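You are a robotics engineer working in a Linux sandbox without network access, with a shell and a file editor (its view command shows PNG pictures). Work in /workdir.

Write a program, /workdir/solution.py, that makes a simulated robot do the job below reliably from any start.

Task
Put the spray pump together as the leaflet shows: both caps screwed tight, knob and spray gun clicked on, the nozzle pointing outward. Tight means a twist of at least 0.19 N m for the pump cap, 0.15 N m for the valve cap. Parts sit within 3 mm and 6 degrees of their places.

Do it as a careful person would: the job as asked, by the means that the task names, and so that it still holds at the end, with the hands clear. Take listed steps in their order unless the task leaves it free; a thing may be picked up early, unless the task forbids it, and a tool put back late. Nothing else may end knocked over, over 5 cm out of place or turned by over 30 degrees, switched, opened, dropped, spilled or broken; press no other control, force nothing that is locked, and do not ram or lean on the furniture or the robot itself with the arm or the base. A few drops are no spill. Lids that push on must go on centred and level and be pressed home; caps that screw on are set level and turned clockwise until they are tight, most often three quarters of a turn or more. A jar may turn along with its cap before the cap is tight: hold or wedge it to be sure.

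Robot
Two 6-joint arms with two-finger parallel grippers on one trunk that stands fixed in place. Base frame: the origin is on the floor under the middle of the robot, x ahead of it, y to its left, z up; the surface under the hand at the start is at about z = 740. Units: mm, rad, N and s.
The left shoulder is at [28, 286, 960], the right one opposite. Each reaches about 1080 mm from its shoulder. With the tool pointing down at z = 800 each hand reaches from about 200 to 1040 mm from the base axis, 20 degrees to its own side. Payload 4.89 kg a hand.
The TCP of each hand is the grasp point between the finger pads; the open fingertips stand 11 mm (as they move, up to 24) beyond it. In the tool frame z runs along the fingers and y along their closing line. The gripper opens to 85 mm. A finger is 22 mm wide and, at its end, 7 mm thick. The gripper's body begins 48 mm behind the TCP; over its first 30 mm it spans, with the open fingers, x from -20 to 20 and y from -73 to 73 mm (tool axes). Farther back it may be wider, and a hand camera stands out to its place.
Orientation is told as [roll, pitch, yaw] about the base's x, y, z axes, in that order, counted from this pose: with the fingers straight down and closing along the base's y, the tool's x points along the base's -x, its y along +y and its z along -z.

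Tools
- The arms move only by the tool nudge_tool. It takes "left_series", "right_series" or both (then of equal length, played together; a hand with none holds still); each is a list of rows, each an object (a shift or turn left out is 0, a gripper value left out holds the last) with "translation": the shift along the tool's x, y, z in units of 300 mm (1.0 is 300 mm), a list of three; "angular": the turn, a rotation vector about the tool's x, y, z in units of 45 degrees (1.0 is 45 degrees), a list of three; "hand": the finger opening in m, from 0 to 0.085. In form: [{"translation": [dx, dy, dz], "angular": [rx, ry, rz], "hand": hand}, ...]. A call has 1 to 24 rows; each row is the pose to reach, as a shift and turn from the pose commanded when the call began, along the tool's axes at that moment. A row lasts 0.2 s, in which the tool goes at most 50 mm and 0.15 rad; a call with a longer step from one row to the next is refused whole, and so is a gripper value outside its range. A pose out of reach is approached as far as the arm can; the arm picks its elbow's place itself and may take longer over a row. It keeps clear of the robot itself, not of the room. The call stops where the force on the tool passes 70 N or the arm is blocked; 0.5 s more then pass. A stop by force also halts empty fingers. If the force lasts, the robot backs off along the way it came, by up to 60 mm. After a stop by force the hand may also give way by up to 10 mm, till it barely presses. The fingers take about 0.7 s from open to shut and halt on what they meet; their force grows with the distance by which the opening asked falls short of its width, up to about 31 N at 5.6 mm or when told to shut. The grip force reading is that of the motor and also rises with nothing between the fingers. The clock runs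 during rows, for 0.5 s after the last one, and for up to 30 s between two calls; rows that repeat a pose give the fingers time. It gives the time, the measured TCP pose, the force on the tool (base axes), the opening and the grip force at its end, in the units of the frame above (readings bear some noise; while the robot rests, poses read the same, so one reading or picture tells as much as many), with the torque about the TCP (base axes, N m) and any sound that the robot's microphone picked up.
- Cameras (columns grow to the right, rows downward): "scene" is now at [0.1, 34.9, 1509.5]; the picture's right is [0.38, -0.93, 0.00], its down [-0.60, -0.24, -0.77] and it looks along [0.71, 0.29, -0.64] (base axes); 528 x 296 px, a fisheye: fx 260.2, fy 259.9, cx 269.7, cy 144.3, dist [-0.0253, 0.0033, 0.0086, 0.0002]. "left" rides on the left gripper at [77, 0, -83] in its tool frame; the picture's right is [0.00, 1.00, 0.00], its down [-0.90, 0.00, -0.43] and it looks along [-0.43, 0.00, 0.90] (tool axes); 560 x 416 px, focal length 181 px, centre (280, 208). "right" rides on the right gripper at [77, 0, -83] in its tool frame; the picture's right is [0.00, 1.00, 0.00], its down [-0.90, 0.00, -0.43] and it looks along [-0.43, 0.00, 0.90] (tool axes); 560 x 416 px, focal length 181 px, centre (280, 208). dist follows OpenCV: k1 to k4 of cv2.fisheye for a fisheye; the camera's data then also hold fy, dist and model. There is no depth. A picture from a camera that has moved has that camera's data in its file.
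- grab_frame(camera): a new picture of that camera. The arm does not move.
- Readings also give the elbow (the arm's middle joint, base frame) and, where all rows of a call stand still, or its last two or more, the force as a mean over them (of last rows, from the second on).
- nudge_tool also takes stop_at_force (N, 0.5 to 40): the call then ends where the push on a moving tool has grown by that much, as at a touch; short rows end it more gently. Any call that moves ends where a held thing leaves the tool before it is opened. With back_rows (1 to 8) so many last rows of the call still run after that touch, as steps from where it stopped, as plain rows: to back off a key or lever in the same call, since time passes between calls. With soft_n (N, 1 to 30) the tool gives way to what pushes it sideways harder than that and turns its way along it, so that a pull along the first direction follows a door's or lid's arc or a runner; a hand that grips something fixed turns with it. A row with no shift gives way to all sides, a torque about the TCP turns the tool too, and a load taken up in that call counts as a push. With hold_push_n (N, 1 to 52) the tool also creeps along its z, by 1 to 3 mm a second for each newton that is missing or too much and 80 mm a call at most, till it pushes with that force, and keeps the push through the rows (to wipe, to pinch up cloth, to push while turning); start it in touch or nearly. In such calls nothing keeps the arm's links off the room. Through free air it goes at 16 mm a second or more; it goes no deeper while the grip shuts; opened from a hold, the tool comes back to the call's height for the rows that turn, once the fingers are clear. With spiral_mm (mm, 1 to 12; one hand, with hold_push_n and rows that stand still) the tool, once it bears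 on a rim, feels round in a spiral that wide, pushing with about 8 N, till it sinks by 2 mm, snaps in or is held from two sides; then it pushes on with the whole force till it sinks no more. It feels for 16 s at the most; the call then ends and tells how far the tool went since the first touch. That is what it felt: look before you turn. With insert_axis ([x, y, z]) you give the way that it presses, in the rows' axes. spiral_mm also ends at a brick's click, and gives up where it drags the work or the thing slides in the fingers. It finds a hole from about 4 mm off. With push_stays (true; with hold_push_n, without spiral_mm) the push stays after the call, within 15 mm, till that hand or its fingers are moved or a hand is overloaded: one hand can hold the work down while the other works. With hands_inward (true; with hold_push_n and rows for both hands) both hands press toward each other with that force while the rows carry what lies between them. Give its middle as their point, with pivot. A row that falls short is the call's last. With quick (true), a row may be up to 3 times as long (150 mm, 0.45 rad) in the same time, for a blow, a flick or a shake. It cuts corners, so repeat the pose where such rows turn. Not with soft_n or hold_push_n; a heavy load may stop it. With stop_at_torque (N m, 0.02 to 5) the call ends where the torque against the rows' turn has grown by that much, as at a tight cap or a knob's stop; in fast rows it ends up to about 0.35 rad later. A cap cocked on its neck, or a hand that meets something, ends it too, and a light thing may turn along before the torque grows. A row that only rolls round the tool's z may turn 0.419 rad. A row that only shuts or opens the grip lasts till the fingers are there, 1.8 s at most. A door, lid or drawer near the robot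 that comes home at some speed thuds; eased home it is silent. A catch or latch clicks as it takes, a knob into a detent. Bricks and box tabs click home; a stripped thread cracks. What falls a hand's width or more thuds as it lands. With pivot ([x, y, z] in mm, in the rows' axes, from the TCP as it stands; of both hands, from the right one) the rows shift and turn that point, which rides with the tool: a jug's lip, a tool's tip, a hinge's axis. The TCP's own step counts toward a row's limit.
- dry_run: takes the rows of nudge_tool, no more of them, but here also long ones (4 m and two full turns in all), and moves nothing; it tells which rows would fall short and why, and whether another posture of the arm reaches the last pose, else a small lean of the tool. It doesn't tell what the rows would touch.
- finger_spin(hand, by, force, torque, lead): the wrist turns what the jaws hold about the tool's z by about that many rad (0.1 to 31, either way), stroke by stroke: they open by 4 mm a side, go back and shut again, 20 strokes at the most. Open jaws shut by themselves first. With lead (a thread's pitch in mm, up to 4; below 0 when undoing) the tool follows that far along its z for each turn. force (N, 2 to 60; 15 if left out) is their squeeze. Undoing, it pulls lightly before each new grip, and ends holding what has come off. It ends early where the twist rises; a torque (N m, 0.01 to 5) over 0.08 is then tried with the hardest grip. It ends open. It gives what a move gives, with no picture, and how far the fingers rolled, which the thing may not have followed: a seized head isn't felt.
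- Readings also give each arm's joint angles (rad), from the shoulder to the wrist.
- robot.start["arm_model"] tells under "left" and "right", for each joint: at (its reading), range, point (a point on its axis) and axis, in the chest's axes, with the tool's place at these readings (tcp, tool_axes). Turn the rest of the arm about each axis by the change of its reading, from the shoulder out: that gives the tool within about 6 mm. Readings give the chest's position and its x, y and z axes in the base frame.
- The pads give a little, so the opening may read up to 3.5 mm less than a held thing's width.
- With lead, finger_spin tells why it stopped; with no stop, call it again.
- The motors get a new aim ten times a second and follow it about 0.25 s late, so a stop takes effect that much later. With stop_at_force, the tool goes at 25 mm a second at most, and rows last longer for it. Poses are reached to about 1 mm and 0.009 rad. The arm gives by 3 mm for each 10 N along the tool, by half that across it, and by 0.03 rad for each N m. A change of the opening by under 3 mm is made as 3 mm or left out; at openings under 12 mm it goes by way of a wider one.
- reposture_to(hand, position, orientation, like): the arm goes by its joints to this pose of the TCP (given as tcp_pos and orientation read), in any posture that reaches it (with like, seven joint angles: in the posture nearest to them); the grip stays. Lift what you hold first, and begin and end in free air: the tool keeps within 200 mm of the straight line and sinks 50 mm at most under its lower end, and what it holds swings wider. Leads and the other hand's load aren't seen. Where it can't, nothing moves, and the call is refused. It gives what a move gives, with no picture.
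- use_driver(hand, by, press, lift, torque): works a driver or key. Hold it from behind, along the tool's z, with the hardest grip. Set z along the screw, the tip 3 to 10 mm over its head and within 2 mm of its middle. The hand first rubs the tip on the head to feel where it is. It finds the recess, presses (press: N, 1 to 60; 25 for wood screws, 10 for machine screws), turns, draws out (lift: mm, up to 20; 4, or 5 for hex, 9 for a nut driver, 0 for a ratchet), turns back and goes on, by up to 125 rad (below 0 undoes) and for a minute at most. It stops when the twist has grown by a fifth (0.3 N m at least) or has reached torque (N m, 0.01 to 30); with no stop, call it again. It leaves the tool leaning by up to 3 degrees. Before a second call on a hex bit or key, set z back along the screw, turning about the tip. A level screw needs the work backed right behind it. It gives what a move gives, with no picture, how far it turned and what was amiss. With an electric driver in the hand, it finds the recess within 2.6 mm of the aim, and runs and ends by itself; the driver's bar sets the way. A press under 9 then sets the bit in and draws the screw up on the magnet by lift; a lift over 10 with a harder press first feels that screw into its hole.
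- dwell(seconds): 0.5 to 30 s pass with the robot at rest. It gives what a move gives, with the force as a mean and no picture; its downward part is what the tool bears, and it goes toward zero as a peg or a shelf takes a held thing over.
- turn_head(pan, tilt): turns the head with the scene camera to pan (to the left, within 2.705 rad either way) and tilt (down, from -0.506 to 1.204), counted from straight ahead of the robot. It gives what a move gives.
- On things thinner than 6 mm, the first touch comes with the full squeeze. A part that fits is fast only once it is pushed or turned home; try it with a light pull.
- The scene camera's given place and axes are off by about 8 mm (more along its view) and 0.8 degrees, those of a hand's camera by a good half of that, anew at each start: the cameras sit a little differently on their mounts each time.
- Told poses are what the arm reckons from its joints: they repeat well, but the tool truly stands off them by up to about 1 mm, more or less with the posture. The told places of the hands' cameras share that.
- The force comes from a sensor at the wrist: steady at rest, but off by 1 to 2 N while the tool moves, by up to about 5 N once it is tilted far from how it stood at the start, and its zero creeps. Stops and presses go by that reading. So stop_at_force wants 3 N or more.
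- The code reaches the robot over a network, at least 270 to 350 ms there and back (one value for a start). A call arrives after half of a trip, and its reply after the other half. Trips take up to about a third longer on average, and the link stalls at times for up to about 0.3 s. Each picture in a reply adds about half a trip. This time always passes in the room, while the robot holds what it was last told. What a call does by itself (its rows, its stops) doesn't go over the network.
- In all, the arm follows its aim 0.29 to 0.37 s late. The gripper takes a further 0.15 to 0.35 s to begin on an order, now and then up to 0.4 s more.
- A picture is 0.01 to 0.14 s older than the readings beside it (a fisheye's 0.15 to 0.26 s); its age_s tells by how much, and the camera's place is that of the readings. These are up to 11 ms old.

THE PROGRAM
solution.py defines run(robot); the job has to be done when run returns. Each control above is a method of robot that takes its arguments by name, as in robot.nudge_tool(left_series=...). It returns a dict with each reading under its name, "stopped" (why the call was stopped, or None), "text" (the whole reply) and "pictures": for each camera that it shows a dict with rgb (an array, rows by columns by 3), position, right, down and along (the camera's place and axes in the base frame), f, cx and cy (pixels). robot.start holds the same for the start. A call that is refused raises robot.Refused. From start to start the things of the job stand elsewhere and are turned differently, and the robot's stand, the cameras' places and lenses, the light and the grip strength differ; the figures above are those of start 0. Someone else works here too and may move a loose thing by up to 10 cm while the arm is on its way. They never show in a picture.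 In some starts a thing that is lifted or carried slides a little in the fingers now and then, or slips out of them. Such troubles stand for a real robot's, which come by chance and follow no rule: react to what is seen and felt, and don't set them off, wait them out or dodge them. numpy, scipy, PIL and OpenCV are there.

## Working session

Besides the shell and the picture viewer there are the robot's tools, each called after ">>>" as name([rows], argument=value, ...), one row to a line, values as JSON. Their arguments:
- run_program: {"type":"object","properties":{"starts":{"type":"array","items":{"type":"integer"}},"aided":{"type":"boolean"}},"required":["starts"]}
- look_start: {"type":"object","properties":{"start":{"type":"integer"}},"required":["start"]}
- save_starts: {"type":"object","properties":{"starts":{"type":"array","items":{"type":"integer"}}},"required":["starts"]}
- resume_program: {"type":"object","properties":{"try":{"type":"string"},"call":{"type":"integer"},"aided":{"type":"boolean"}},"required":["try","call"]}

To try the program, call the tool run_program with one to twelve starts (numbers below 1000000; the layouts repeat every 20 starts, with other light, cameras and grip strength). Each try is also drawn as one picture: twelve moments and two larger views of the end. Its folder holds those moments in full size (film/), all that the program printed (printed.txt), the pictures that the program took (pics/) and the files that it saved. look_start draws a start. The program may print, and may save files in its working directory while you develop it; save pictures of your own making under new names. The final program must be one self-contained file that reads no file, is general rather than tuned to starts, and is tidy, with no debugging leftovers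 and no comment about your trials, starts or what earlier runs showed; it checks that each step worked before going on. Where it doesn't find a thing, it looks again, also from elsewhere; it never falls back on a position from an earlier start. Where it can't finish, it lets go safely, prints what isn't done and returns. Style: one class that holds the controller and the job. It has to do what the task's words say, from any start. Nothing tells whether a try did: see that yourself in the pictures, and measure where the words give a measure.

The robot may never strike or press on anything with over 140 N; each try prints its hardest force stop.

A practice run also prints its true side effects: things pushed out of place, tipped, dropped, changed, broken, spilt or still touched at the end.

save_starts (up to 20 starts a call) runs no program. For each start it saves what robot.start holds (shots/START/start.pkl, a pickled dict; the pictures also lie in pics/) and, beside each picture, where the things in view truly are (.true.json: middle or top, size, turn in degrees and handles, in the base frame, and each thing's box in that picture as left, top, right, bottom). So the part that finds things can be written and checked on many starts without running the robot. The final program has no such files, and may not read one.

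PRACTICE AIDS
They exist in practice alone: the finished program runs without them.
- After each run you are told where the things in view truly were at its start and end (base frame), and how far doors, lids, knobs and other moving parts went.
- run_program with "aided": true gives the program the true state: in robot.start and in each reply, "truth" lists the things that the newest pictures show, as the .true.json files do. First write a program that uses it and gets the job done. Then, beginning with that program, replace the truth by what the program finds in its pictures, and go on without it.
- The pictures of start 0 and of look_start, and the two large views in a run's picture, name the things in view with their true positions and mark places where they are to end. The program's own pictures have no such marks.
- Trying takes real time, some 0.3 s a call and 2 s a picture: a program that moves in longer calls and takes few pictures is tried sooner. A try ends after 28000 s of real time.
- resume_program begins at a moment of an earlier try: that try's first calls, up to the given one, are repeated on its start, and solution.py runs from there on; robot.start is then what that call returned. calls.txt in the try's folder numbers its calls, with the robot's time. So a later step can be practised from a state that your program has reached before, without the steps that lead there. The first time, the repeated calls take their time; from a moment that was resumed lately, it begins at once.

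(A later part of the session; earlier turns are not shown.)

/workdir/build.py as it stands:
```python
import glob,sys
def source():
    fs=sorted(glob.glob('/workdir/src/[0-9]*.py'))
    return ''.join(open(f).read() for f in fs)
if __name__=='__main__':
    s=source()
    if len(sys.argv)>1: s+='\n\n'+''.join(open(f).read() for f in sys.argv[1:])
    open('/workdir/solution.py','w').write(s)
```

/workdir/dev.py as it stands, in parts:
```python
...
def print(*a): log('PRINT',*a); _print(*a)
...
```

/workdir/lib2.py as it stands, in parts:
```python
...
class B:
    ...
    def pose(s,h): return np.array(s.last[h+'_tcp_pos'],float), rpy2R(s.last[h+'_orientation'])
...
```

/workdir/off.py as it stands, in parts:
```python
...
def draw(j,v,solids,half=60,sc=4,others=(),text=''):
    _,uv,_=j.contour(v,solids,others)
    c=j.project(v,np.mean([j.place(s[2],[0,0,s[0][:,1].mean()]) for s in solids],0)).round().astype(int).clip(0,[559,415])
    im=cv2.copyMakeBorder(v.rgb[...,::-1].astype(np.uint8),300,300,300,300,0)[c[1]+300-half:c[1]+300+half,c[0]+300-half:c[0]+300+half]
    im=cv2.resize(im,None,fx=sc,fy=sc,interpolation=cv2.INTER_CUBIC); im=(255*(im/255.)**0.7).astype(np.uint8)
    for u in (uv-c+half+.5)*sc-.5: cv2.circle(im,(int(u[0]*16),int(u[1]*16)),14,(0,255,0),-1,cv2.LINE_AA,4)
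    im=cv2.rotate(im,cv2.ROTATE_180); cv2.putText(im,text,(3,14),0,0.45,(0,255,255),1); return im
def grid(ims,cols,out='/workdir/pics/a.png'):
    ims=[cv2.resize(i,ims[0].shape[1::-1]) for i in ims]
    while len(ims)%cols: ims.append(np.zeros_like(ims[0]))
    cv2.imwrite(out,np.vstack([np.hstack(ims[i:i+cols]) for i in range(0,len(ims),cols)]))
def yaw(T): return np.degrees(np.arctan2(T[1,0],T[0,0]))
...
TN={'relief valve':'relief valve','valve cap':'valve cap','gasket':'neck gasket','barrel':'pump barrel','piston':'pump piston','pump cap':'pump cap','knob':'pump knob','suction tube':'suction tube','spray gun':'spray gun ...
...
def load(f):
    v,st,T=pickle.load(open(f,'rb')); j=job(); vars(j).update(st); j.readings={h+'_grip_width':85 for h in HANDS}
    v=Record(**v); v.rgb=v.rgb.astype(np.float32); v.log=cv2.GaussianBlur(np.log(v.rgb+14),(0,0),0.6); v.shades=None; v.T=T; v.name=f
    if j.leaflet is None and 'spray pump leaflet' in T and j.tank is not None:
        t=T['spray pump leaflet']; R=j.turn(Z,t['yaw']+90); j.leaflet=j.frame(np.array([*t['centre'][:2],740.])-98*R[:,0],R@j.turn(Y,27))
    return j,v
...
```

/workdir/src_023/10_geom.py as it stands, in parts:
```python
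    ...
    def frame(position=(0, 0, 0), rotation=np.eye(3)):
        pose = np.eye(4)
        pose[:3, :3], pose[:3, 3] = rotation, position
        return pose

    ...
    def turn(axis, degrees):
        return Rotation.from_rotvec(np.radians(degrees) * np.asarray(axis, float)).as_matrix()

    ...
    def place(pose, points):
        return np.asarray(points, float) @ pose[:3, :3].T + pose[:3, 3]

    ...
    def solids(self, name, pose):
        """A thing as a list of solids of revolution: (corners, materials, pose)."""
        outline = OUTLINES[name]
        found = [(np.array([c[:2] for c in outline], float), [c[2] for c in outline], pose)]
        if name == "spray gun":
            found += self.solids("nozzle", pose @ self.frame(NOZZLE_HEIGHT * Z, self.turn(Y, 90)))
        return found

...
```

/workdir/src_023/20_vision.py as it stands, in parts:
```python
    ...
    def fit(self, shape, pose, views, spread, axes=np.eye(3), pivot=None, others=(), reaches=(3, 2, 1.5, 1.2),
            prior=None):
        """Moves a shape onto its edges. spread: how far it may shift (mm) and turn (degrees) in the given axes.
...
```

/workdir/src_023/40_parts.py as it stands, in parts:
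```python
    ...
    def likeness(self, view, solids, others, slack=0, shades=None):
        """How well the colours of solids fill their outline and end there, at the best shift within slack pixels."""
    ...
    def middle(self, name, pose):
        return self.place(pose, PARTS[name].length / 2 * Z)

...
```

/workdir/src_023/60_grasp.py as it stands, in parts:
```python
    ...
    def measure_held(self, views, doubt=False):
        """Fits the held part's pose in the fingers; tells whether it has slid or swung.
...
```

```bash
cd /workdir; n=$(grep -n "INSTALL spray" runs/024_start207/log.txt | head -1 | cut -d: -f1); sed -n "$n,\$p" runs/024_start207/log.txt | grep -v "^   [a-z_]*:[0-9]" | cut -c1-190 | head -70; grep -h "inspect spray" runs/02[34]*/log.txt runs/019*/log.txt | cut -c1-150 | grep yaw
```

```text
[387 1039s] INSTALL spray gun
[387 1039s]  plan spray gun right foot -90 yaw 27 [ 0.8 -1.7  0. ] room 25.0 open 49.6
[395 1054s]  take spray gun right w 30.3 [-13.9  -0.   10.9] err [-0.7 -0.9  1.1] tilt 89.5/90 yaw -63.2/-63.0
[395 1054s]  handover [ -29.9 -292.2   92.4] cost 1.7 0 [ 0.   0.  53.2] giver [44.9  0.  -0. ] -84 taker [-44.9  -0.    0. ] 9 0.3s
[398 1062s]  held spray gun   [ 1.6 -0.3  0.3] w 30.3 d [-0.1  0.1 -0.6] 0.3 err [-0.3 -1.8  0.8] tilt 45.2/46 yaw 171.3/171.0
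[402 1070s]  held spray gun   [0. 0. 0.] w 30.3 d [-0.6 -0.2  0.9] 0.1 err [-0.5 -1.6 -0.4] tilt 45.1/46 yaw 170.9/171.0
[405 1078s]  take spray gun left w 30.9 [-0.1  0.  53.7] err [ 1.4 -0.7 -0.1] tilt 45.3/46 yaw 171.4/171.0
[410 1092s]  held spray gun  TRUESLIDE [-1.8 -1.6  2.1] w 30.3 d [-0.   0.3  0.4] 0.4 err [-2.3 -0.4  1. ] tilt 0.3/3 yaw -92.2/-84.0
[410 1092s]  tank d [-0.4 -1.1] err [-1.4 -1.3] yaw -1.9
[414 1102s]  feel True foot [  1.1 -65.6 119.2] F [0.1, 1.1, 1.4] [869.0, 933.0]
  !! 415 1103.5 heard: snap
[416 1105s]  press 22 {} [  1.  -65.6 116.1] F [-0.3, 2.4, 3.4]
[422 1115s]  tank d [2.3 2.2] err [0.9 0.9] yaw -1.1
[422 1115s]  inspect spray gun [ -1.4 -66.2 117.5] err [0.4 0.2 1.1] tilt 0.1/0 yaw -86.5/-83.0 [868.0, 929.0] 0.68 0.07
PRINT spray gun: it does not sit in its place
[422 1115s] INSTALL spray gun
[427 1125s]  search spray gun 2 merit 0.77 0.79 0.75 [ -3.5 -67.6 117.4] err [-0.5 -0.9  1. ] tilt 0.1/0 yaw -82.6/-83.0 9.8s
[427 1125s]  plan spray gun right top 0 yaw 60 [-0.  0.  0.] room 6.9 open 50.5
[430 1140s]  search spray gun 3 merit 0.74 0.77 0.71 [ -3.3 -67.6 117.3] err [-0.4 -1.   0.9] tilt 0.1/0 yaw -82.9/-83.0 13.0s
[432 1155s]  search spray gun 4 merit 0.73 0.75 0.71 [ -3.2 -67.7 117.2] err [-0.3 -1.   0.8] tilt 0.1/0 yaw -83.1/-83.0 15.5s
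[436 1179s]  take spray gun right w 30.9 [-0.6  0.  53.6] err [-0.3 -1.   0.7] tilt 0.2/0 yaw -83.2/-83.0
  !! 437 1180.2 stopped in row 2 (right hand): the torque grew by the amount asked; the commanded pose is now the measured one
[443 1190s]  tank d [-2.2 -0.7] err [-0.3 -0.8] yaw -0.1
[443 1190s]  inspect spray gun [ -1.4 -66.1 116. ] err [ 0.  -1.3 -0.5] tilt 0.3/0 yaw -81.3/-82.0 [868.0, 929.0] 0.78 -0.04
PRINT spray gun: it does not sit in its place
[443 1190s] INSTALL spray gun
[447 1196s]  search spray gun 2 merit 0.79 0.81 0.76 [ -1.6 -66.1 116.1] err [-0.4 -1.4 -0.4] tilt 0.3/0 yaw -82.2/-82.0 6.7s
[447 1196s]  plan spray gun right top 0 yaw 60 [ 0.2  0.2 -0. ] room 8.0 open 50.5
[450 1208s]  search spray gun 3 merit 0.74 0.77 0.72 [ -1.5 -66.  116.2] err [-0.3 -1.3 -0.2] tilt 0.3/0 yaw -81.9/-82.0 9.9s
[452 1220s]  search spray gun 4 merit 0.72 0.72 0.71 [ -1.4 -66.  116.5] err [-0.3 -1.3  0. ] tilt 0.3/0 yaw -82.2/-82.0 12.2s
[456 1240s]  take spray gun right w 30.9 [ 0.7  0.  53.8] err [ 0.1 -1.3 -0. ] tilt 0.3/0 yaw -82.1/-82.0
  !! 457 1241.7 stopped in row 3 (right hand): the torque grew by the amount asked; the commanded pose is now the measured one
[463 1252s]  tank d [-1.   0.1] err [-1.3 -0.7] yaw 0.5
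[463 1252s]  inspect spray gun [ -0.6 -65.7 116.6] err [-0.3 -0.8  0.1] tilt 0.2/0 yaw -80.5/-81.0 [868.0, 929.0] 0.79 -0.06
PRINT spray gun: it does not sit in its place
[463 1252s] INSTALL spray gun
[467 1258s]  search spray gun 2 merit 0.77 0.80 0.74 [ -0.8 -65.8 116.6] err [-0.5 -0.8  0.1] tilt 0.2/0 yaw -80.4/-81.0 6.8s
[467 1258s]  plan spray gun right top 0 yaw 60 [ 0.2 -0.   0. ] room 8.4 open 50.5
[470 1270s]  search spray gun 3 merit 0.75 0.77 0.73 [ -0.7 -65.7 116.7] err [-0.5 -0.8  0.2] tilt 0.2/0 yaw -80.5/-81.0 9.9s
[472 1282s]  search spray gun 4 merit 0.73 0.74 0.72 [ -0.6 -65.8 116.8] err [-0.4 -0.9  0.3] tilt 0.2/0 yaw -80.7/-81.0 12.5s
[476 1302s]  take spray gun right w 30.9 [-0.4 -0.  54.1] err [ 0.3 -0.6  0.3] tilt 0.2/0 yaw -80.7/-81.0
  !! 477 1303.5 stopped in row 2 (right hand): the torque grew by the amount asked; the commanded pose is now the measured one
[483 1313s]  tank d [ 0.3 -0.2] err [-1.  -0.9] yaw 0.6
[483 1313s]  inspect spray gun [ -1.3 -65.8 116.6] err [-0.6 -1.1  0.1] tilt 0.2/0 yaw -81.0/-82.0 [868.0, 929.0] 0.80 -0.09
PRINT spray gun: it does not sit in its place
[483 1313s] INSTALL spray gun
[487 1320s]  search spray gun 2 merit 0.75 0.79 0.72 [ -1.5 -65.9 116.6] err [-0.8 -1.2  0.1] tilt 0.2/0 yaw -81.0/-82.0 7.0s
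[487 1320s]  plan spray gun right top 0 yaw 60 [ 0.2  0.1 -0. ] room 7.9 open 50.5
[490 1332s]  search spray gun 3 merit 0.74 0.76 0.71 [ -1.4 -65.9 116.5] err [-0.8 -1.2  0.1] tilt 0.2/0 yaw -81.0/-82.0 9.8s
[492 1344s]  search spray gun 4 merit 0.73 0.74 0.71 [ -1.3 -65.9 116.6] err [-0.8 -1.3  0.1] tilt 0.2/0 yaw -81.3/-82.0 12.2s
[496 1364s]  take spray gun right w 30.9 [-0.3 -0.  53. ] err [-0.4 -0.4  0.1] tilt 0.2/0 yaw -81.2/-82.0
  !! 497 1365.0 stopped in row 3 (right hand): the torque grew by the amount asked; the commanded pose is now the measured one
[503 1375s]  tank d [0.3 0.5] err [-0.7 -0.4] yaw 0.3
[503 1375s]  inspect spray gun [ -1.4 -65.9 116.7] err [-0.1 -0.7  0.2] tilt 0.2/0 yaw -81.8/-82.0 [868.0, 929.0] 0.78 -0.09
PRINT spray gun: it does not sit in its place
[503 1375s] INSTALL spray gun
[507 1381s]  search spray gun 2 merit 0.75 0.81 0.69 [ -1.6 -66.3 116.8] err [-0.3 -1.   0.4] tilt 0.2/0 yaw -81.6/-82.0 6.3s
[507 1381s]  plan spray gun right top 0 yaw 60 [ 0.1  0.2 -0. ] room 8.0 open 50.5
[510 1392s]  search spray gun 3 merit 0.73 0.77 0.70 [ -1.7 -66.1 117. ] err [-0.4 -0.9  0.6] tilt 0.2/0 yaw -81.6/-82.0 10.3s
[512 1405s]  search spray gun 4 merit 0.72 0.75 0.70 [ -1.7 -66.1 117.1] err [-0.4 -0.9  0.7] tilt 0.2/0 yaw -81.9/-82.0 13.2s
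[516 1426s]  take spray gun right w 30.9 [ 0.4  0.  53.3] err [-0.6 -0.6  0.6] tilt 0.4/0 yaw -82.0/-82.0
  !! 517 1426.8 stopped in row 2 (right hand): the torque grew by the amount asked; the commanded pose is now the measured one
[523 1437s]  tank d [-0.4 -0.3] err [-1.1 -0.6] yaw 0.5
[523 1437s]  inspect spray gun [ -1.3 -65.8 116.7] err [ 0.1 -0.9  0.3] tilt 0.2/0 yaw -81.0/-82.0 [868.0, 929.0] 0.79 -0.09
PRINT spray gun: it does not sit in its place
[523 1437s] INSTALL spray gun
[527 1444s]  search spray gun 2 merit 0.75 0.80 0.70 [ -1.4 -66.  116.7] err [ 0.  -1.1  0.2] tilt 0.2/0 yaw -81.0/-82.0 7.8s
[527 1444s]  plan spray gun right top 0 yaw 60 [ 0.2  0.1 -0. ] room 8.1 open 50.5
[530 1457s]  search spray gun 3 merit 0.74 0.77 0.72 [ -1.3 -66.  116.8] err [ 0.  -1.   0.3] tilt 0.2/0 yaw -81.2/-82.0 11.1s
[532 1470s]  search spray gun 4 merit 0.73 0.75 0.70 [ -1.2 -65.9 116.9] err [ 0.1 -1.   0.5] tilt 0.2/0 yaw -81.3/-82.0 13.9s
[500 1200s]  inspect spray gun [ -1.9 -66.  117. ] err [-0.2  0.1 -0.1] tilt 0.2/0 yaw -90.7/-91.0 [868.0, 929.0] 0.73 -0.16
[402 949s]  inspect spray gun [ -1.2 -66.2 116.2] err [-0.2 -0.6 -0.9] tilt 0.1/0 yaw -90.2/-90.0 [868.0, 929.0] 0.72 0.03
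[447 1180s]  inspect spray gun [ -1.2 -66.  114.7] err [-0.3 -0.8 -1.3] tilt 0.2/0 yaw -89.6/-90.0 [868.0, 929.0] 0.79 0.06
[440 1090s]  inspect spray gun [  0.2 -66.3 115.5] err [-0.2 -0.1 -0.4] tilt 0.3/0 yaw -92.9/-93.0 [868.0, 929.0] 0.70 -0.14
[491 1334s]  inspect spray gun [  0.6 -66.  116.7] err [-0.2 -0.   0.5] tilt 0.1/0 yaw -91.3/-91.0 [868.0, 929.0] 0.83 -0.10
[422 1115s]  inspect spray gun [ -1.4 -66.2 117.5] err [0.4 0.2 1.1] tilt 0.1/0 yaw -86.5/-83.0 [868.0, 929.0] 0.68 0.07
[443 1190s]  inspect spray gun [ -1.4 -66.1 116. ] err [ 0.  -1.3 -0.5] tilt 0.3/0 yaw -81.3/-82.0 [868.0, 929.0] 0.78 -0.04
[463 1252s]  inspect spray gun [ -0.6 -65.7 116.6] err [-0.3 -0.8  0.1] tilt 0.2/0 yaw -80.5/-81.0 [868.0, 929.0] 0.79 -0.06
[483 1313s]  inspect spray gun [ -1.3 -65.8 116.6] err [-0.6 -1.1  0.1] tilt 0.2/0 yaw -81.0/-82.0 [868.0, 929.0] 0.80 -0.09
[503 1375s]  inspect spray gun [ -1.4 -65.9 116.7] err [-0.1 -0.7  0.2] tilt 0.2/0 yaw -81.8/-82.0 [868.0, 929.0] 0.78 -0.09
[523 1437s]  inspect spray gun [ -1.3 -65.8 116.7] err [ 0.1 -0.9  0.3] tilt 0.2/0 yaw -81.0/-82.0 [868.0, 929.0] 0.79 -0.09
[543 1503s]  inspect spray gun [ -1.2 -65.9 116.4] err [-0.4 -0.8 -0.1] tilt 0.2/0 yaw -81.9/-82.0 [868.0, 929.0] 0.80 -0.10
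[563 1567s]  inspect spray gun [ -1.2 -65.9 116.4] err [-0.1 -0.6 -0.1] tilt 0.2/0 yaw -81.3/-82.0 [868.0, 929.0] 0.81 -0.09
[466 1187s]  inspect spray gun [  0.8 -66.3 115.1] err [ 0.   0.2 -0.5] tilt 0.3/0 yaw -94.5/-94.0 [868.0, 929.0] 0.78 -0.15
[427 1091s]  inspect spray gun [  3.  -66.1 115. ] err [-1.4  0.4 -0.9] tilt 0.4/0 yaw -95.2/-93.0 [868.0, 929.0] 0.64 0.02
[526 1442s]  inspect spray gun [ -1.7 -67.5 116.5] err [-0.5 -1.4  0.5] tilt 0.2/0 yaw -89.8/-90.0 [868.0, 929.0] 0.65 -0.12
[429 1141s]  inspect spray gun [ -1.3 -66.6 115.2] err [ 0.  -0.  -0.5] tilt 0.4/0 yaw -90.7/-91.0 [868.0, 929.0] 0.81 0.05
[457 1175s]  inspect spray gun [ -1.  -66.2 115.7] err [-0.5 -1.1 -0.2] tilt 0.2/0 yaw -90.3/-91.0 [868.0, 929.0] 0.80 0.04
[581 1658s]  inspect spray gun [ -0.  -66.9 115.8] err [-0.1 -0.9 -0. ] tilt 0.2/0 yaw -91.4/-92.0 [868.0, 929.0] 0.79 0.05
```

```bash
cd /workdir; show(){ n=$(grep -n "$2" runs/$1/log.txt | head -1 | cut -d: -f1); sed -n "$((n-$3)),$((n+$4))p" runs/$1/log.txt | grep -v "tank d" | sed 's/  */ /g' | cut -c1-175; echo ----; }; show 024_start200 "no room to take" 14 12; show 024_start214 "not in its place" 12 8; show 024_start216 "not in its place" 12 8;  show 024_start219 "not in its place" 10 8
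```

```text
[408 1006s] handover [ -30. -292.3 91.5] cost 0.8 0 [ 0. 0. 53.2] giver [44.8 -0. 0. ] 105 taker [-44.8 -0. 0. ] 29 0.4s
[411 1010s] held spray gun TRUESLIDE [28. 0.3 19.5] w 30.4 d [0. 0.1 0.3] 0.4 err [-0.5 5.8 33.7] tilt 44.5/164 yaw 172.3/-167.0
[415 1019s] held spray gun [0. 0. 0.] w 30.4 d [-0. 0.4 0.1] 1.2 err [-0.2 6.5 33.6] tilt 44.4/164 yaw 170.1/-167.0
[423 1038s] handover [ -30. -292.1 91.2] cost 1.8 0 [ 0. 0. 53.2] giver [44.8 -0. 0. ] 107 taker [-44.8 0. 0. ] 14 0.4s
[425 1040s] held spray gun SLID [-0.4 0.5 -0.2] w 30.4 d [ 6.5 0. 16.3] 0.7 err [-0.6 12.9 17.1] tilt 44.5/163 yaw 172.6/-166.0
[425 1040s] handover [ -30.3 -285.2 75.1] cost 0.8 0 [ 0. 0. 53.2] giver [44.8 -0. 0. ] 106 taker [-44.8 0. 0. ] 29 0.6s
[427 1042s] held spray gun [0.1 0. 0.2] w 30.4 d [-0.1 -0.2 0.3] 0.4 err [-0.4 13.1 17. ] tilt 44.8/163 yaw 172.3/-167.0
[431 1051s] held spray gun [0. 0. 0.] w 30.4 d [-0. -0.4 -0.2] 0.5 err [-0.3 12.7 17.4] tilt 44.9/163 yaw 173.6/-167.0
[439 1070s] handover [ -30. -285.1 75.1] cost 0.8 0 [ 0. 0. 53.2] giver [44.8 0. -0. ] 105 taker [-44.8 -0. 0. ] 29 0.6s
[441 1072s] held spray gun TRUESLIDE [ 6.7 -1. -5.4] w 30.4 d [ 0.1 0.2 -0. ] 0.7 err [-1.8 20.6 18.5] tilt 44.7/172 yaw 174.8/-167.0
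[445 1080s] held spray gun [0. 0. 0.] w 30.4 d [ 0. -0.4 0.5] 0.6 err [-1.7 20.7 18.1] tilt 44.8/172 yaw 175.4/-167.0
[453 1099s] handover [ -30.3 -284.8 74.8] cost 0.8 0 [ 0. 0. 53.2] giver [44.8 -0. 0. ] 104 taker [-44.8 -0. 0. ] 29 0.4s
[455 1101s] held spray gun SLID [-0.2 0.8 -0. ] w 30.4 d [2.5 0.2 3.4] 22.5 err [-0.3 11.9 21.3] tilt 22.1/172 yaw 172.8/-168.0
 plan_handover:1417 < plan_handover:1865 < offer:1425 < hand_over:1438 < hand_over:1922 < install:1740 < install:1938
PRINT spray gun: the other hand has no room to take it
[455 1101s] SETDOWN spray gun foot
[458 1110s] feel True foot [ -10.3 -355.9 22.6] F [0.0, 0.1, 0.4] [748.0, 802.0]
[460 1114s] INSTALL spray gun
[460 1114s] plan spray gun right foot -90 yaw -87 [ 0.4 0. -0. ] room 25.0 open 49.6
[464 1123s] GONE spray gun err [ 3.3 20.3 6.4] tilt 89.6/90 yaw -177.0/-177.0
[464 1123s] search spray gun 1 merit 0.89 0.89 0.90 [ -17.9 -315.2 16.2] err [-0.5 0.1 -0.1] tilt 89.8/90 yaw -176.9/-177.0 1.0s
[464 1123s] REPLAN spray gun 1
[464 1123s] plan spray gun right foot 90 yaw -87 [-0.2 -0. 0. ] room 25.0 open 49.6
[468 1129s] search spray gun 3 merit 0.86 0.87 0.86 [ -18.1 -315. 16.7] err [-0.7 0.3 0.2] tilt 91.4/90 yaw -177.0/-177.0 0.4s
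[472 1137s] take spray gun right w 30.4 [14.2 0. 11.3] err [-1.1 0.7 -0.3] tilt 92.2/91 yaw -177.3/-176.0
[472 1137s] handover [ -30. -292.1 92. ] cost 0.8 0 [ 0. 0. 53.2] giver [45. -0. 0.] 105 taker [-45. -0. 0.] 29 0.4s
[476 1147s] held spray gun [-1.2 -0.6 1. ] w 30.4 d [-0.1 -0.2 -1. ] 0.2 err [ 0.4 -2.2 -0.1] tilt 44.9/43 yaw 8.5/8.0
----
[52 129s] plan relief valve right top 0 yaw -0 [-0. -0. 0.] room 25.0 open 32
[54 131s] search relief valve 4 merit 0.56 0.63 0.50 [ 105.3 -295.7 0. ] err [-1.2 -2.5 0.4] tilt 0.0/0 7.5s
[56 142s] search relief valve 5 merit 0.54 0.57 0.51 [ 107. -293.8 0.1] err [ 0.4 -0.6 0.5] tilt 0.0/0 9.2s
[60 158s] take relief valve right w 12.5 [ 0.2 0. 42.4] err [ 0.5 -0.7 0.5] tilt 0.0/1
 !! 62 166.9 stopped in row 14 (right hand): the held thing left the tool; the commanded pose is now the measured one
 check_held:998 < move:945 < go:955 < travel:1075 < carry:1518 < carry:1893 < insert:1533 < insert:1916 < install:1741 < install:1938
PRINT relief valve: it slipped out of the fingers
[63 168s] INSTALL relief valve
[69 179s] search relief valve 2 merit 0.58 0.74 0.45 [ -0.2 66.3 112. ] err [-102.2 99.6 112.4] tilt 0.0/0 7.9s
[69 179s] search relief valve 2 merit 0.58 0.74 0.45 [ -0.2 66.3 112. ] err [-102.2 99.6 112.4] tilt 0.0/0 7.2s
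[73 204s] rise -11.2 relief valve
 check_height:1610 < install:1751 < install:1938
PRINT relief valve: it is not in its place
[75 208s] INSTALL relief valve
[79 212s] search relief valve 2 merit 0.48 0.40 0.58 [101. -35.6 0. ] err [-1.1 -2.4 0.4] tilt 0.0/0 6.3s
[79 212s] search relief valve 2 merit 0.48 0.40 0.58 [101. -35.6 0. ] err [-1.1 -2.4 0.4] tilt 0.0/0 6.2s
[80 228s] plan relief valve right top 0 yaw 165 [ 0. 0. -0.] room 10.3 open 32
[82 234s] search relief valve 3 merit 0.49 0.45 0.54 [101.1 -34.1 0. ] err [-1. -0.9 0.4] tilt 0.0/0 6.8s
[84 244s] search relief valve 4 merit 0.57 0.56 0.58 [101.9 -33.6 -0. ] err [-0.2 -0.4 0.4] tilt 0.0/0 7.9s
[88 258s] take relief valve right w 12.5 [-0. -0. 42.5] err [ 0.1 -0.4 0.4] tilt 0.4/0
[91 270s] held relief valve [-0.7 0.9 -0.5] w 12.5 d [-0.3 -0.3 -1. ] 0.1 err [-0. -1.1 0.8] tilt 0.2/0
----
[321 852s] INSTALL suction tube
[321 852s] plan suction tube right top 0 yaw 0 [ 1. 0.2 -0. ] room 25.0 open 32.8
[329 867s] take suction tube right w 12.9 [ -0.1 -0. 147.6] err [ 0.3 -0.6 0.5] tilt 0.4/0
 !! 331 873.2 heard: thud
[331 873s] DROP suction tube [ -0.2 -66. 153.5]
 check_held:998 < move:945 < go:955 < travel:1073 < carry:1518 < carry:1893 < insert:1533 < insert:1916 < install:1741 < install:1938
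PRINT suction tube: it slipped out of the fingers
[333 877s] INSTALL suction tube
[337 882s] search suction tube 2 merit 0.62 0.88 0.44 [ -0.9 -67. 14. ] err [ 9.8 311.8 77.7] tilt 0.2/84 8.1s
[337 882s] search suction tube 2 merit 0.62 0.88 0.44 [ -0.9 -67. 14. ] err [ 9.8 311.8 77.7] tilt 0.2/84 8.3s
[342 909s] rise -11.9 suction tube
 check_height:1610 < install:1751 < install:1938
PRINT suction tube: it is not in its place
[344 912s] INSTALL suction tube
[349 919s] search suction tube 2 merit 0.61 0.66 0.65 [ -8.8 -454.5 2.9] err [-1. -7.6 2.7] tilt 86.5/84 8.8s
[349 919s] search suction tube 2 merit 0.61 0.66 0.65 [ -8.8 -454.5 2.9] err [-1. -7.6 2.7] tilt 86.5/84 8.8s
[349 919s] plan suction tube right foot -90 yaw -96 [ 3.5 -0.4 0. ] room 25.0 open 28
[351 942s] search suction tube 3 merit 0.65 0.75 0.66 [ -7.2 -446.2 -1.1] err [0. 0.4 1.5] tilt 84.1/84 10.0s
[351 942s] REPLAN suction tube 1
[351 942s] plan suction tube right foot -90 yaw -95 [ 9.8 -0.9 0. ] room 25.0 open 28
[353 954s] search suction tube 4 merit 0.71 0.81 0.72 [ -7.2 -446.3 -1. ] err [-0.1 0.2 2.9] tilt 83.1/84 11.7s
----
[404 1100s] INSTALL suction tube
[408 1105s] search suction tube 2 merit 0.74 0.85 0.74 [ 12.1 -106.4 5.9] err [-0.1 0.7 -8.7] tilt 87.7/99 9.4s
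[408 1105s] plan suction tube right None 84 yaw -7 [-0.5 -3.6 0. ] room 24.0 open 32.8
[410 1118s] search suction tube 3 merit 0.75 0.85 0.76 [ 12.2 -107.1 6.4] err [-0.1 0.4 -8.1] tilt 87.5/99 11.0s
[412 1133s] search suction tube 4 merit 0.78 0.89 0.77 [ 12.2 -107.2 5.8] err [ 0.1 0.2 -6.7] tilt 85.8/99 11.6s
 !! 416 1152.3 stopped in row 1 (right hand): the held thing left the tool; the commanded pose is now the measured one
[423 1163s] search suction tube 2 merit 0.61 0.85 0.44 [ -0.1 -66.6 13.9] err [55.2 29.2 63.5] tilt 0.1/99 11.1s
[423 1163s] search suction tube 2 merit 0.61 0.85 0.44 [ -0.1 -66.6 13.9] err [55.2 29.2 63.5] tilt 0.1/99 11.3s
[428 1197s] rise -11.3 suction tube
 check_height:1610 < install:1751 < install:1938
PRINT suction tube: it is not in its place
[430 1200s] INSTALL suction tube
[435 1207s] search suction tube 2 merit 0.64 0.86 0.69 [ 13.1 -105.4 6.2] err [ 0.1 0.8 -9.8] tilt 88.0/99 9.4s
[435 1207s] search suction tube 2 merit 0.64 0.86 0.69 [ 13.1 -105.4 6.2] err [ 0.1 0.8 -9.8] tilt 88.0/99 9.2s
[435 1207s] plan suction tube right None 84 yaw -9 [-0.6 -3.9 0. ] room 22.6 open 32.8
[438 1232s] search suction tube 3 merit 0.64 0.84 0.70 [ 13.1 -107.3 9. ] err [ 0.3 0. -8.3] tilt 89.1/99 10.7s
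[440 1246s] search suction tube 4 merit 0.66 0.87 0.72 [ 13. -107.4 5.8] err [ 0.3 -0. -7.8] tilt 86.0/99 11.4s
[452 1277s] search suction tube 2 merit 0.51 0.73 0.71 [ 13.3 -106.7 7.3] err [ 0.1 1.7 -8.5] tilt 87.8/99 10.0s
[452 1277s] search suction tube 2 merit 0.51 0.73 0.71 [ 13.3 -106.7 7.3] err [ 0.1 1.7 -8.5] tilt 87.8/99 10.1s
----
```

```bash
cd /workdir; cat > t20.py <<'EOF'
from off import *
import collections
R=collections.defaultdict(list)
for d in sorted(glob.glob('runs/016_*')+glob.glob('runs/019_*')+glob.glob('runs/02[34]_*')):
    fs=sorted(glob.glob(d+'/*_hand_over.pkl')+glob.glob(d+'/*_offer.pkl')); L=[load(f) for f in fs]
    for (j0,g),(j,t) in zip(L[:-1],L[1:]):
        if g.hand==t.hand or g.hand!=j.held.hand: continue
        h=j.held.hand; j.readings[h+'_grip_width']=g.opening; n=j.held.name
        j.measure_held([t,g],True); pose=j.tool[h]@j.held.pose
        p2,s=j.fit(lambda p:j.solids(n,p),pose,[t],(1.5,1.5,1,1.5,1.5,3),pose[:3,:3],j.middle(n,pose),reaches=(5,3,2,1.5,1.2))
        c=j.likeness(t,j.solids(n,p2),()).score
        T=t.T.get(TN[n]); e=np.linalg.norm((j.place(p2,[18.5,0,30.5]) if n=='spray gun' else j.middle(n,p2))-T['centre']) if T else -1
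        R[n].append((round(s,2),round(c,2),round(float(e))))
for n in R: print(n,sorted(R[n]))
EOF
python3 t20.py
```

```text
valve cap [(0.75, 0.96, 0), (0.82, 0.9, 1), (0.89, 0.96, 2)]
barrel [(0.59, 0.59, 1), (0.74, 0.62, 1), (0.79, 0.69, 1)]
piston [(0.63, 0.76, 1), (0.72, 0.76, -1), (0.72, 0.81, 4)]
spray gun [(0.17, -0.1, 34), (0.19, -0.18, 22), (0.22, -0.04, 28), (0.56, 0.41, -1), (0.62, 0.74, -1), (0.62, 0.83, -1), (0.63, 0.68, 1), (0.64, 0.72, 2), (0.67, 0.72, -1), (0.67, 0.72, 2), (0.67, 0.75, -1), (0.68, 0.74, 1), (0.68, 0.83, -1), (0.69, 0.68, 1), (0.69, 0.72, 1), (0.7, 0.75, -1), (0.7, 0.82, -1), (0.71, 0.66, -1), (0.71, 0.7, 1), (0.71, 0.73, -1), (0.71, 0.73, 2), (0.71, 0.76, -1), (0.72, 0.75, -1), (0.72, 0.85, -1), (0.73, 0.71, -1), (0.73, 0.71, 1), (0.73, 0.72, -1), (0.73, 0.72, 2), (0.73, 0.77, 2), (0.73, 0.78, 1), (0.74, 0.71, -1), (0.74, 0.74, -1), (0.74, 0.75, -1), (0.74, 0.76, -1), (0.74, 0.76, 1), (0.74, 0.77, 1), (0.75, 0.73, -1), (0.75, 0.74, 2), (0.75, 0.76, -1), (0.76, 0.74, 2), (0.77, 0.84, -1), (0.78, 0.73, -1), (0.78, 0.74, 1), (0.78, 0.75, -1), (0.79, 0.68, 0), (0.79, 0.72, 1), (0.79, 0.74, -1), (0.79, 0.85, 1), (0.8, 0.63, -1), (0.8, 0.69, 0), (0.8, 0.85, -1), (0.81, 0.76, 1)]
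suction tube [(0.76, 0.79, -1), (0.76, 0.8, 2), (0.81, 0.79, 4), (0.81, 0.84, 2)]
pump cap [(0.72, 0.62, 1)]
knob [(0.73, 0.85, 1), (0.74, 0.96, 2), (0.74, 0.97, 1), (0.77, 0.84, 1), (0.86, 0.96, 2), (0.94, 0.94, 2), (0.97, 0.95, 3)]
```

```bash
cd /workdir; cat > t21.py <<'EOF'
from off import *
def fit_nozzle(self,pose,views,others=()):
    best=Record(merit=-np.inf)
    body=self.solids("spray gun",pose)[:1]
    for spin in range(-32,33,4):
        start=pose@self.frame(rotation=self.turn(Z,spin))
        found,support=self.fit(lambda p:self.solids("spray gun",p)[1:],start,views,(0,0,0,0,0,3),pose[:3,:3],others=body+list(others),reaches=(3,2,1.2))
        merit=support+np.mean([self.likeness(v,self.solids("spray gun",found)[1:],body+list(others)).score for v in views])-0.003*abs(spin)
        if merit>best.merit: best=Record(merit=merit,pose=found,support=support)
    return best
ims=[]
for f in sorted(glob.glob('runs/016_*/*_insert.pkl')+glob.glob('runs/02[24]_*/*_insert.pkl')):
    j,v=load(f)
    if j.held.name!='spray gun': continue
    h=j.held.hand; j.readings[h+'_grip_width']=v.opening; o=j.held.pose.copy(); out=[]
    for d in (0,-14,10):
        j.held.pose=o@j.frame(rotation=j.turn(Z,d)); j.measure_held([v]); p=v.tool@j.held.pose; t=time.time(); b=fit_nozzle(j,p,[v]); t=time.time()-t
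        out.append('%5.1f>%5.1f (%.2f %.2f)'%(yaw(p)-v.T['spray gun']['yaw'],yaw(b.pose)-v.T['spray gun']['yaw'],b.support,b.merit))
        if d==0 and len(ims)<12 and '024' in f: ims.append(draw(j,v,j.solids('spray gun',b.pose),110,1.5,text=f[14:22]))
    print(f[5:23],*out,'%.1fs'%t)
grid(ims,4)
EOF
sed -i 's/for u in (uv-c+half+.5)\*sc-.5: cv2.circle(im,(int(u\[0\]\*16),int(u\[1\]\*16)),14/for u in (uv-c+half+.5)*sc-.5: cv2.circle(im,(int(u[0]*16),int(u[1]*16)),12/' off.py; python3 t21.py
```

```text
016_start22/0511_i  -0.3> -0.7 (0.71 1.67) -12.3> -0.4 (0.72 1.66)   8.3> -0.3 (0.71 1.67) 0.3s
016_start24/0885_i   0.7>  0.7 (0.64 1.57) -10.5>  1.0 (0.67 1.57)  12.4>  0.8 (0.66 1.56) 0.3s
016_start25/0473_i   0.0> -0.0 (0.73 1.69) -14.4>  0.0 (0.69 1.62)   7.7>  0.1 (0.69 1.63) 0.3s
016_start29/0455_i   0.6>  0.6 (0.62 1.58) -12.6>  0.5 (0.58 1.51)   8.7>  0.5 (0.64 1.58) 0.3s
022_start103/0025_   0.2>  0.2 (0.63 1.60) -13.3>  0.0 (0.64 1.57)   8.1>  0.1 (0.63 1.58) 0.3s
024_start200/0488_  -0.0> -0.0 (0.00 0.00) -14.0>-14.0 (0.00 0.00)  10.0> 14.0 (0.00 0.03) 0.1s
024_start201/0388_  -0.5> -0.5 (0.67 1.61) -13.9> -0.5 (0.64 1.55)   7.8> -0.5 (0.63 1.55) 0.2s
024_start202/0433_  -0.6> -0.7 (0.62 1.58) -13.9> -0.7 (0.61 1.53)   7.8> -0.6 (0.62 1.56) 0.2s
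024_start203/0428_   1.5> -2.5 (0.48 1.24) -14.2> -2.3 (0.47 1.23)  10.6>  1.7 (0.50 1.37) 0.2s
024_start205/0475_  -0.6> -0.6 (0.00 0.91) -12.8> -0.8 (0.00 0.87)  11.1> -0.9 (0.00 0.87) 0.1s
024_start207/0410_  -8.2>  0.4 (0.39 1.34) -20.5>  1.0 (0.41 1.29)   0.5>  0.3 (0.50 1.47) 0.2s
024_start209/0452_   2.1>  2.1 (0.00 0.85) -12.7> -0.7 (0.00 0.84)  10.9> -1.1 (0.00 0.79) 0.2s
024_start212/0414_  -0.2> -0.2 (0.59 1.31) -14.8> -0.3 (0.57 1.25)   6.9> -0.2 (0.59 1.29) 0.3s
024_start214/0511_  -1.5> -1.5 (0.00 0.91) -13.1> -1.1 (0.00 0.84)   9.9> -2.1 (0.00 0.92) 0.1s
024_start216/0417_  -0.5> -0.6 (0.71 1.68) -14.6> -0.8 (0.63 1.56)   8.0> -0.4 (0.63 1.58) 0.2s
024_start218/0445_   0.2> -0.4 (0.75 1.69) -14.2>  0.2 (0.64 1.55)   8.3> -0.3 (0.73 1.65) 0.2s
024_start219/0566_  -0.6> -0.5 (0.72 1.69) -14.8> -0.7 (0.74 1.68)   7.6> -0.5 (0.73 1.68) 0.3s
```

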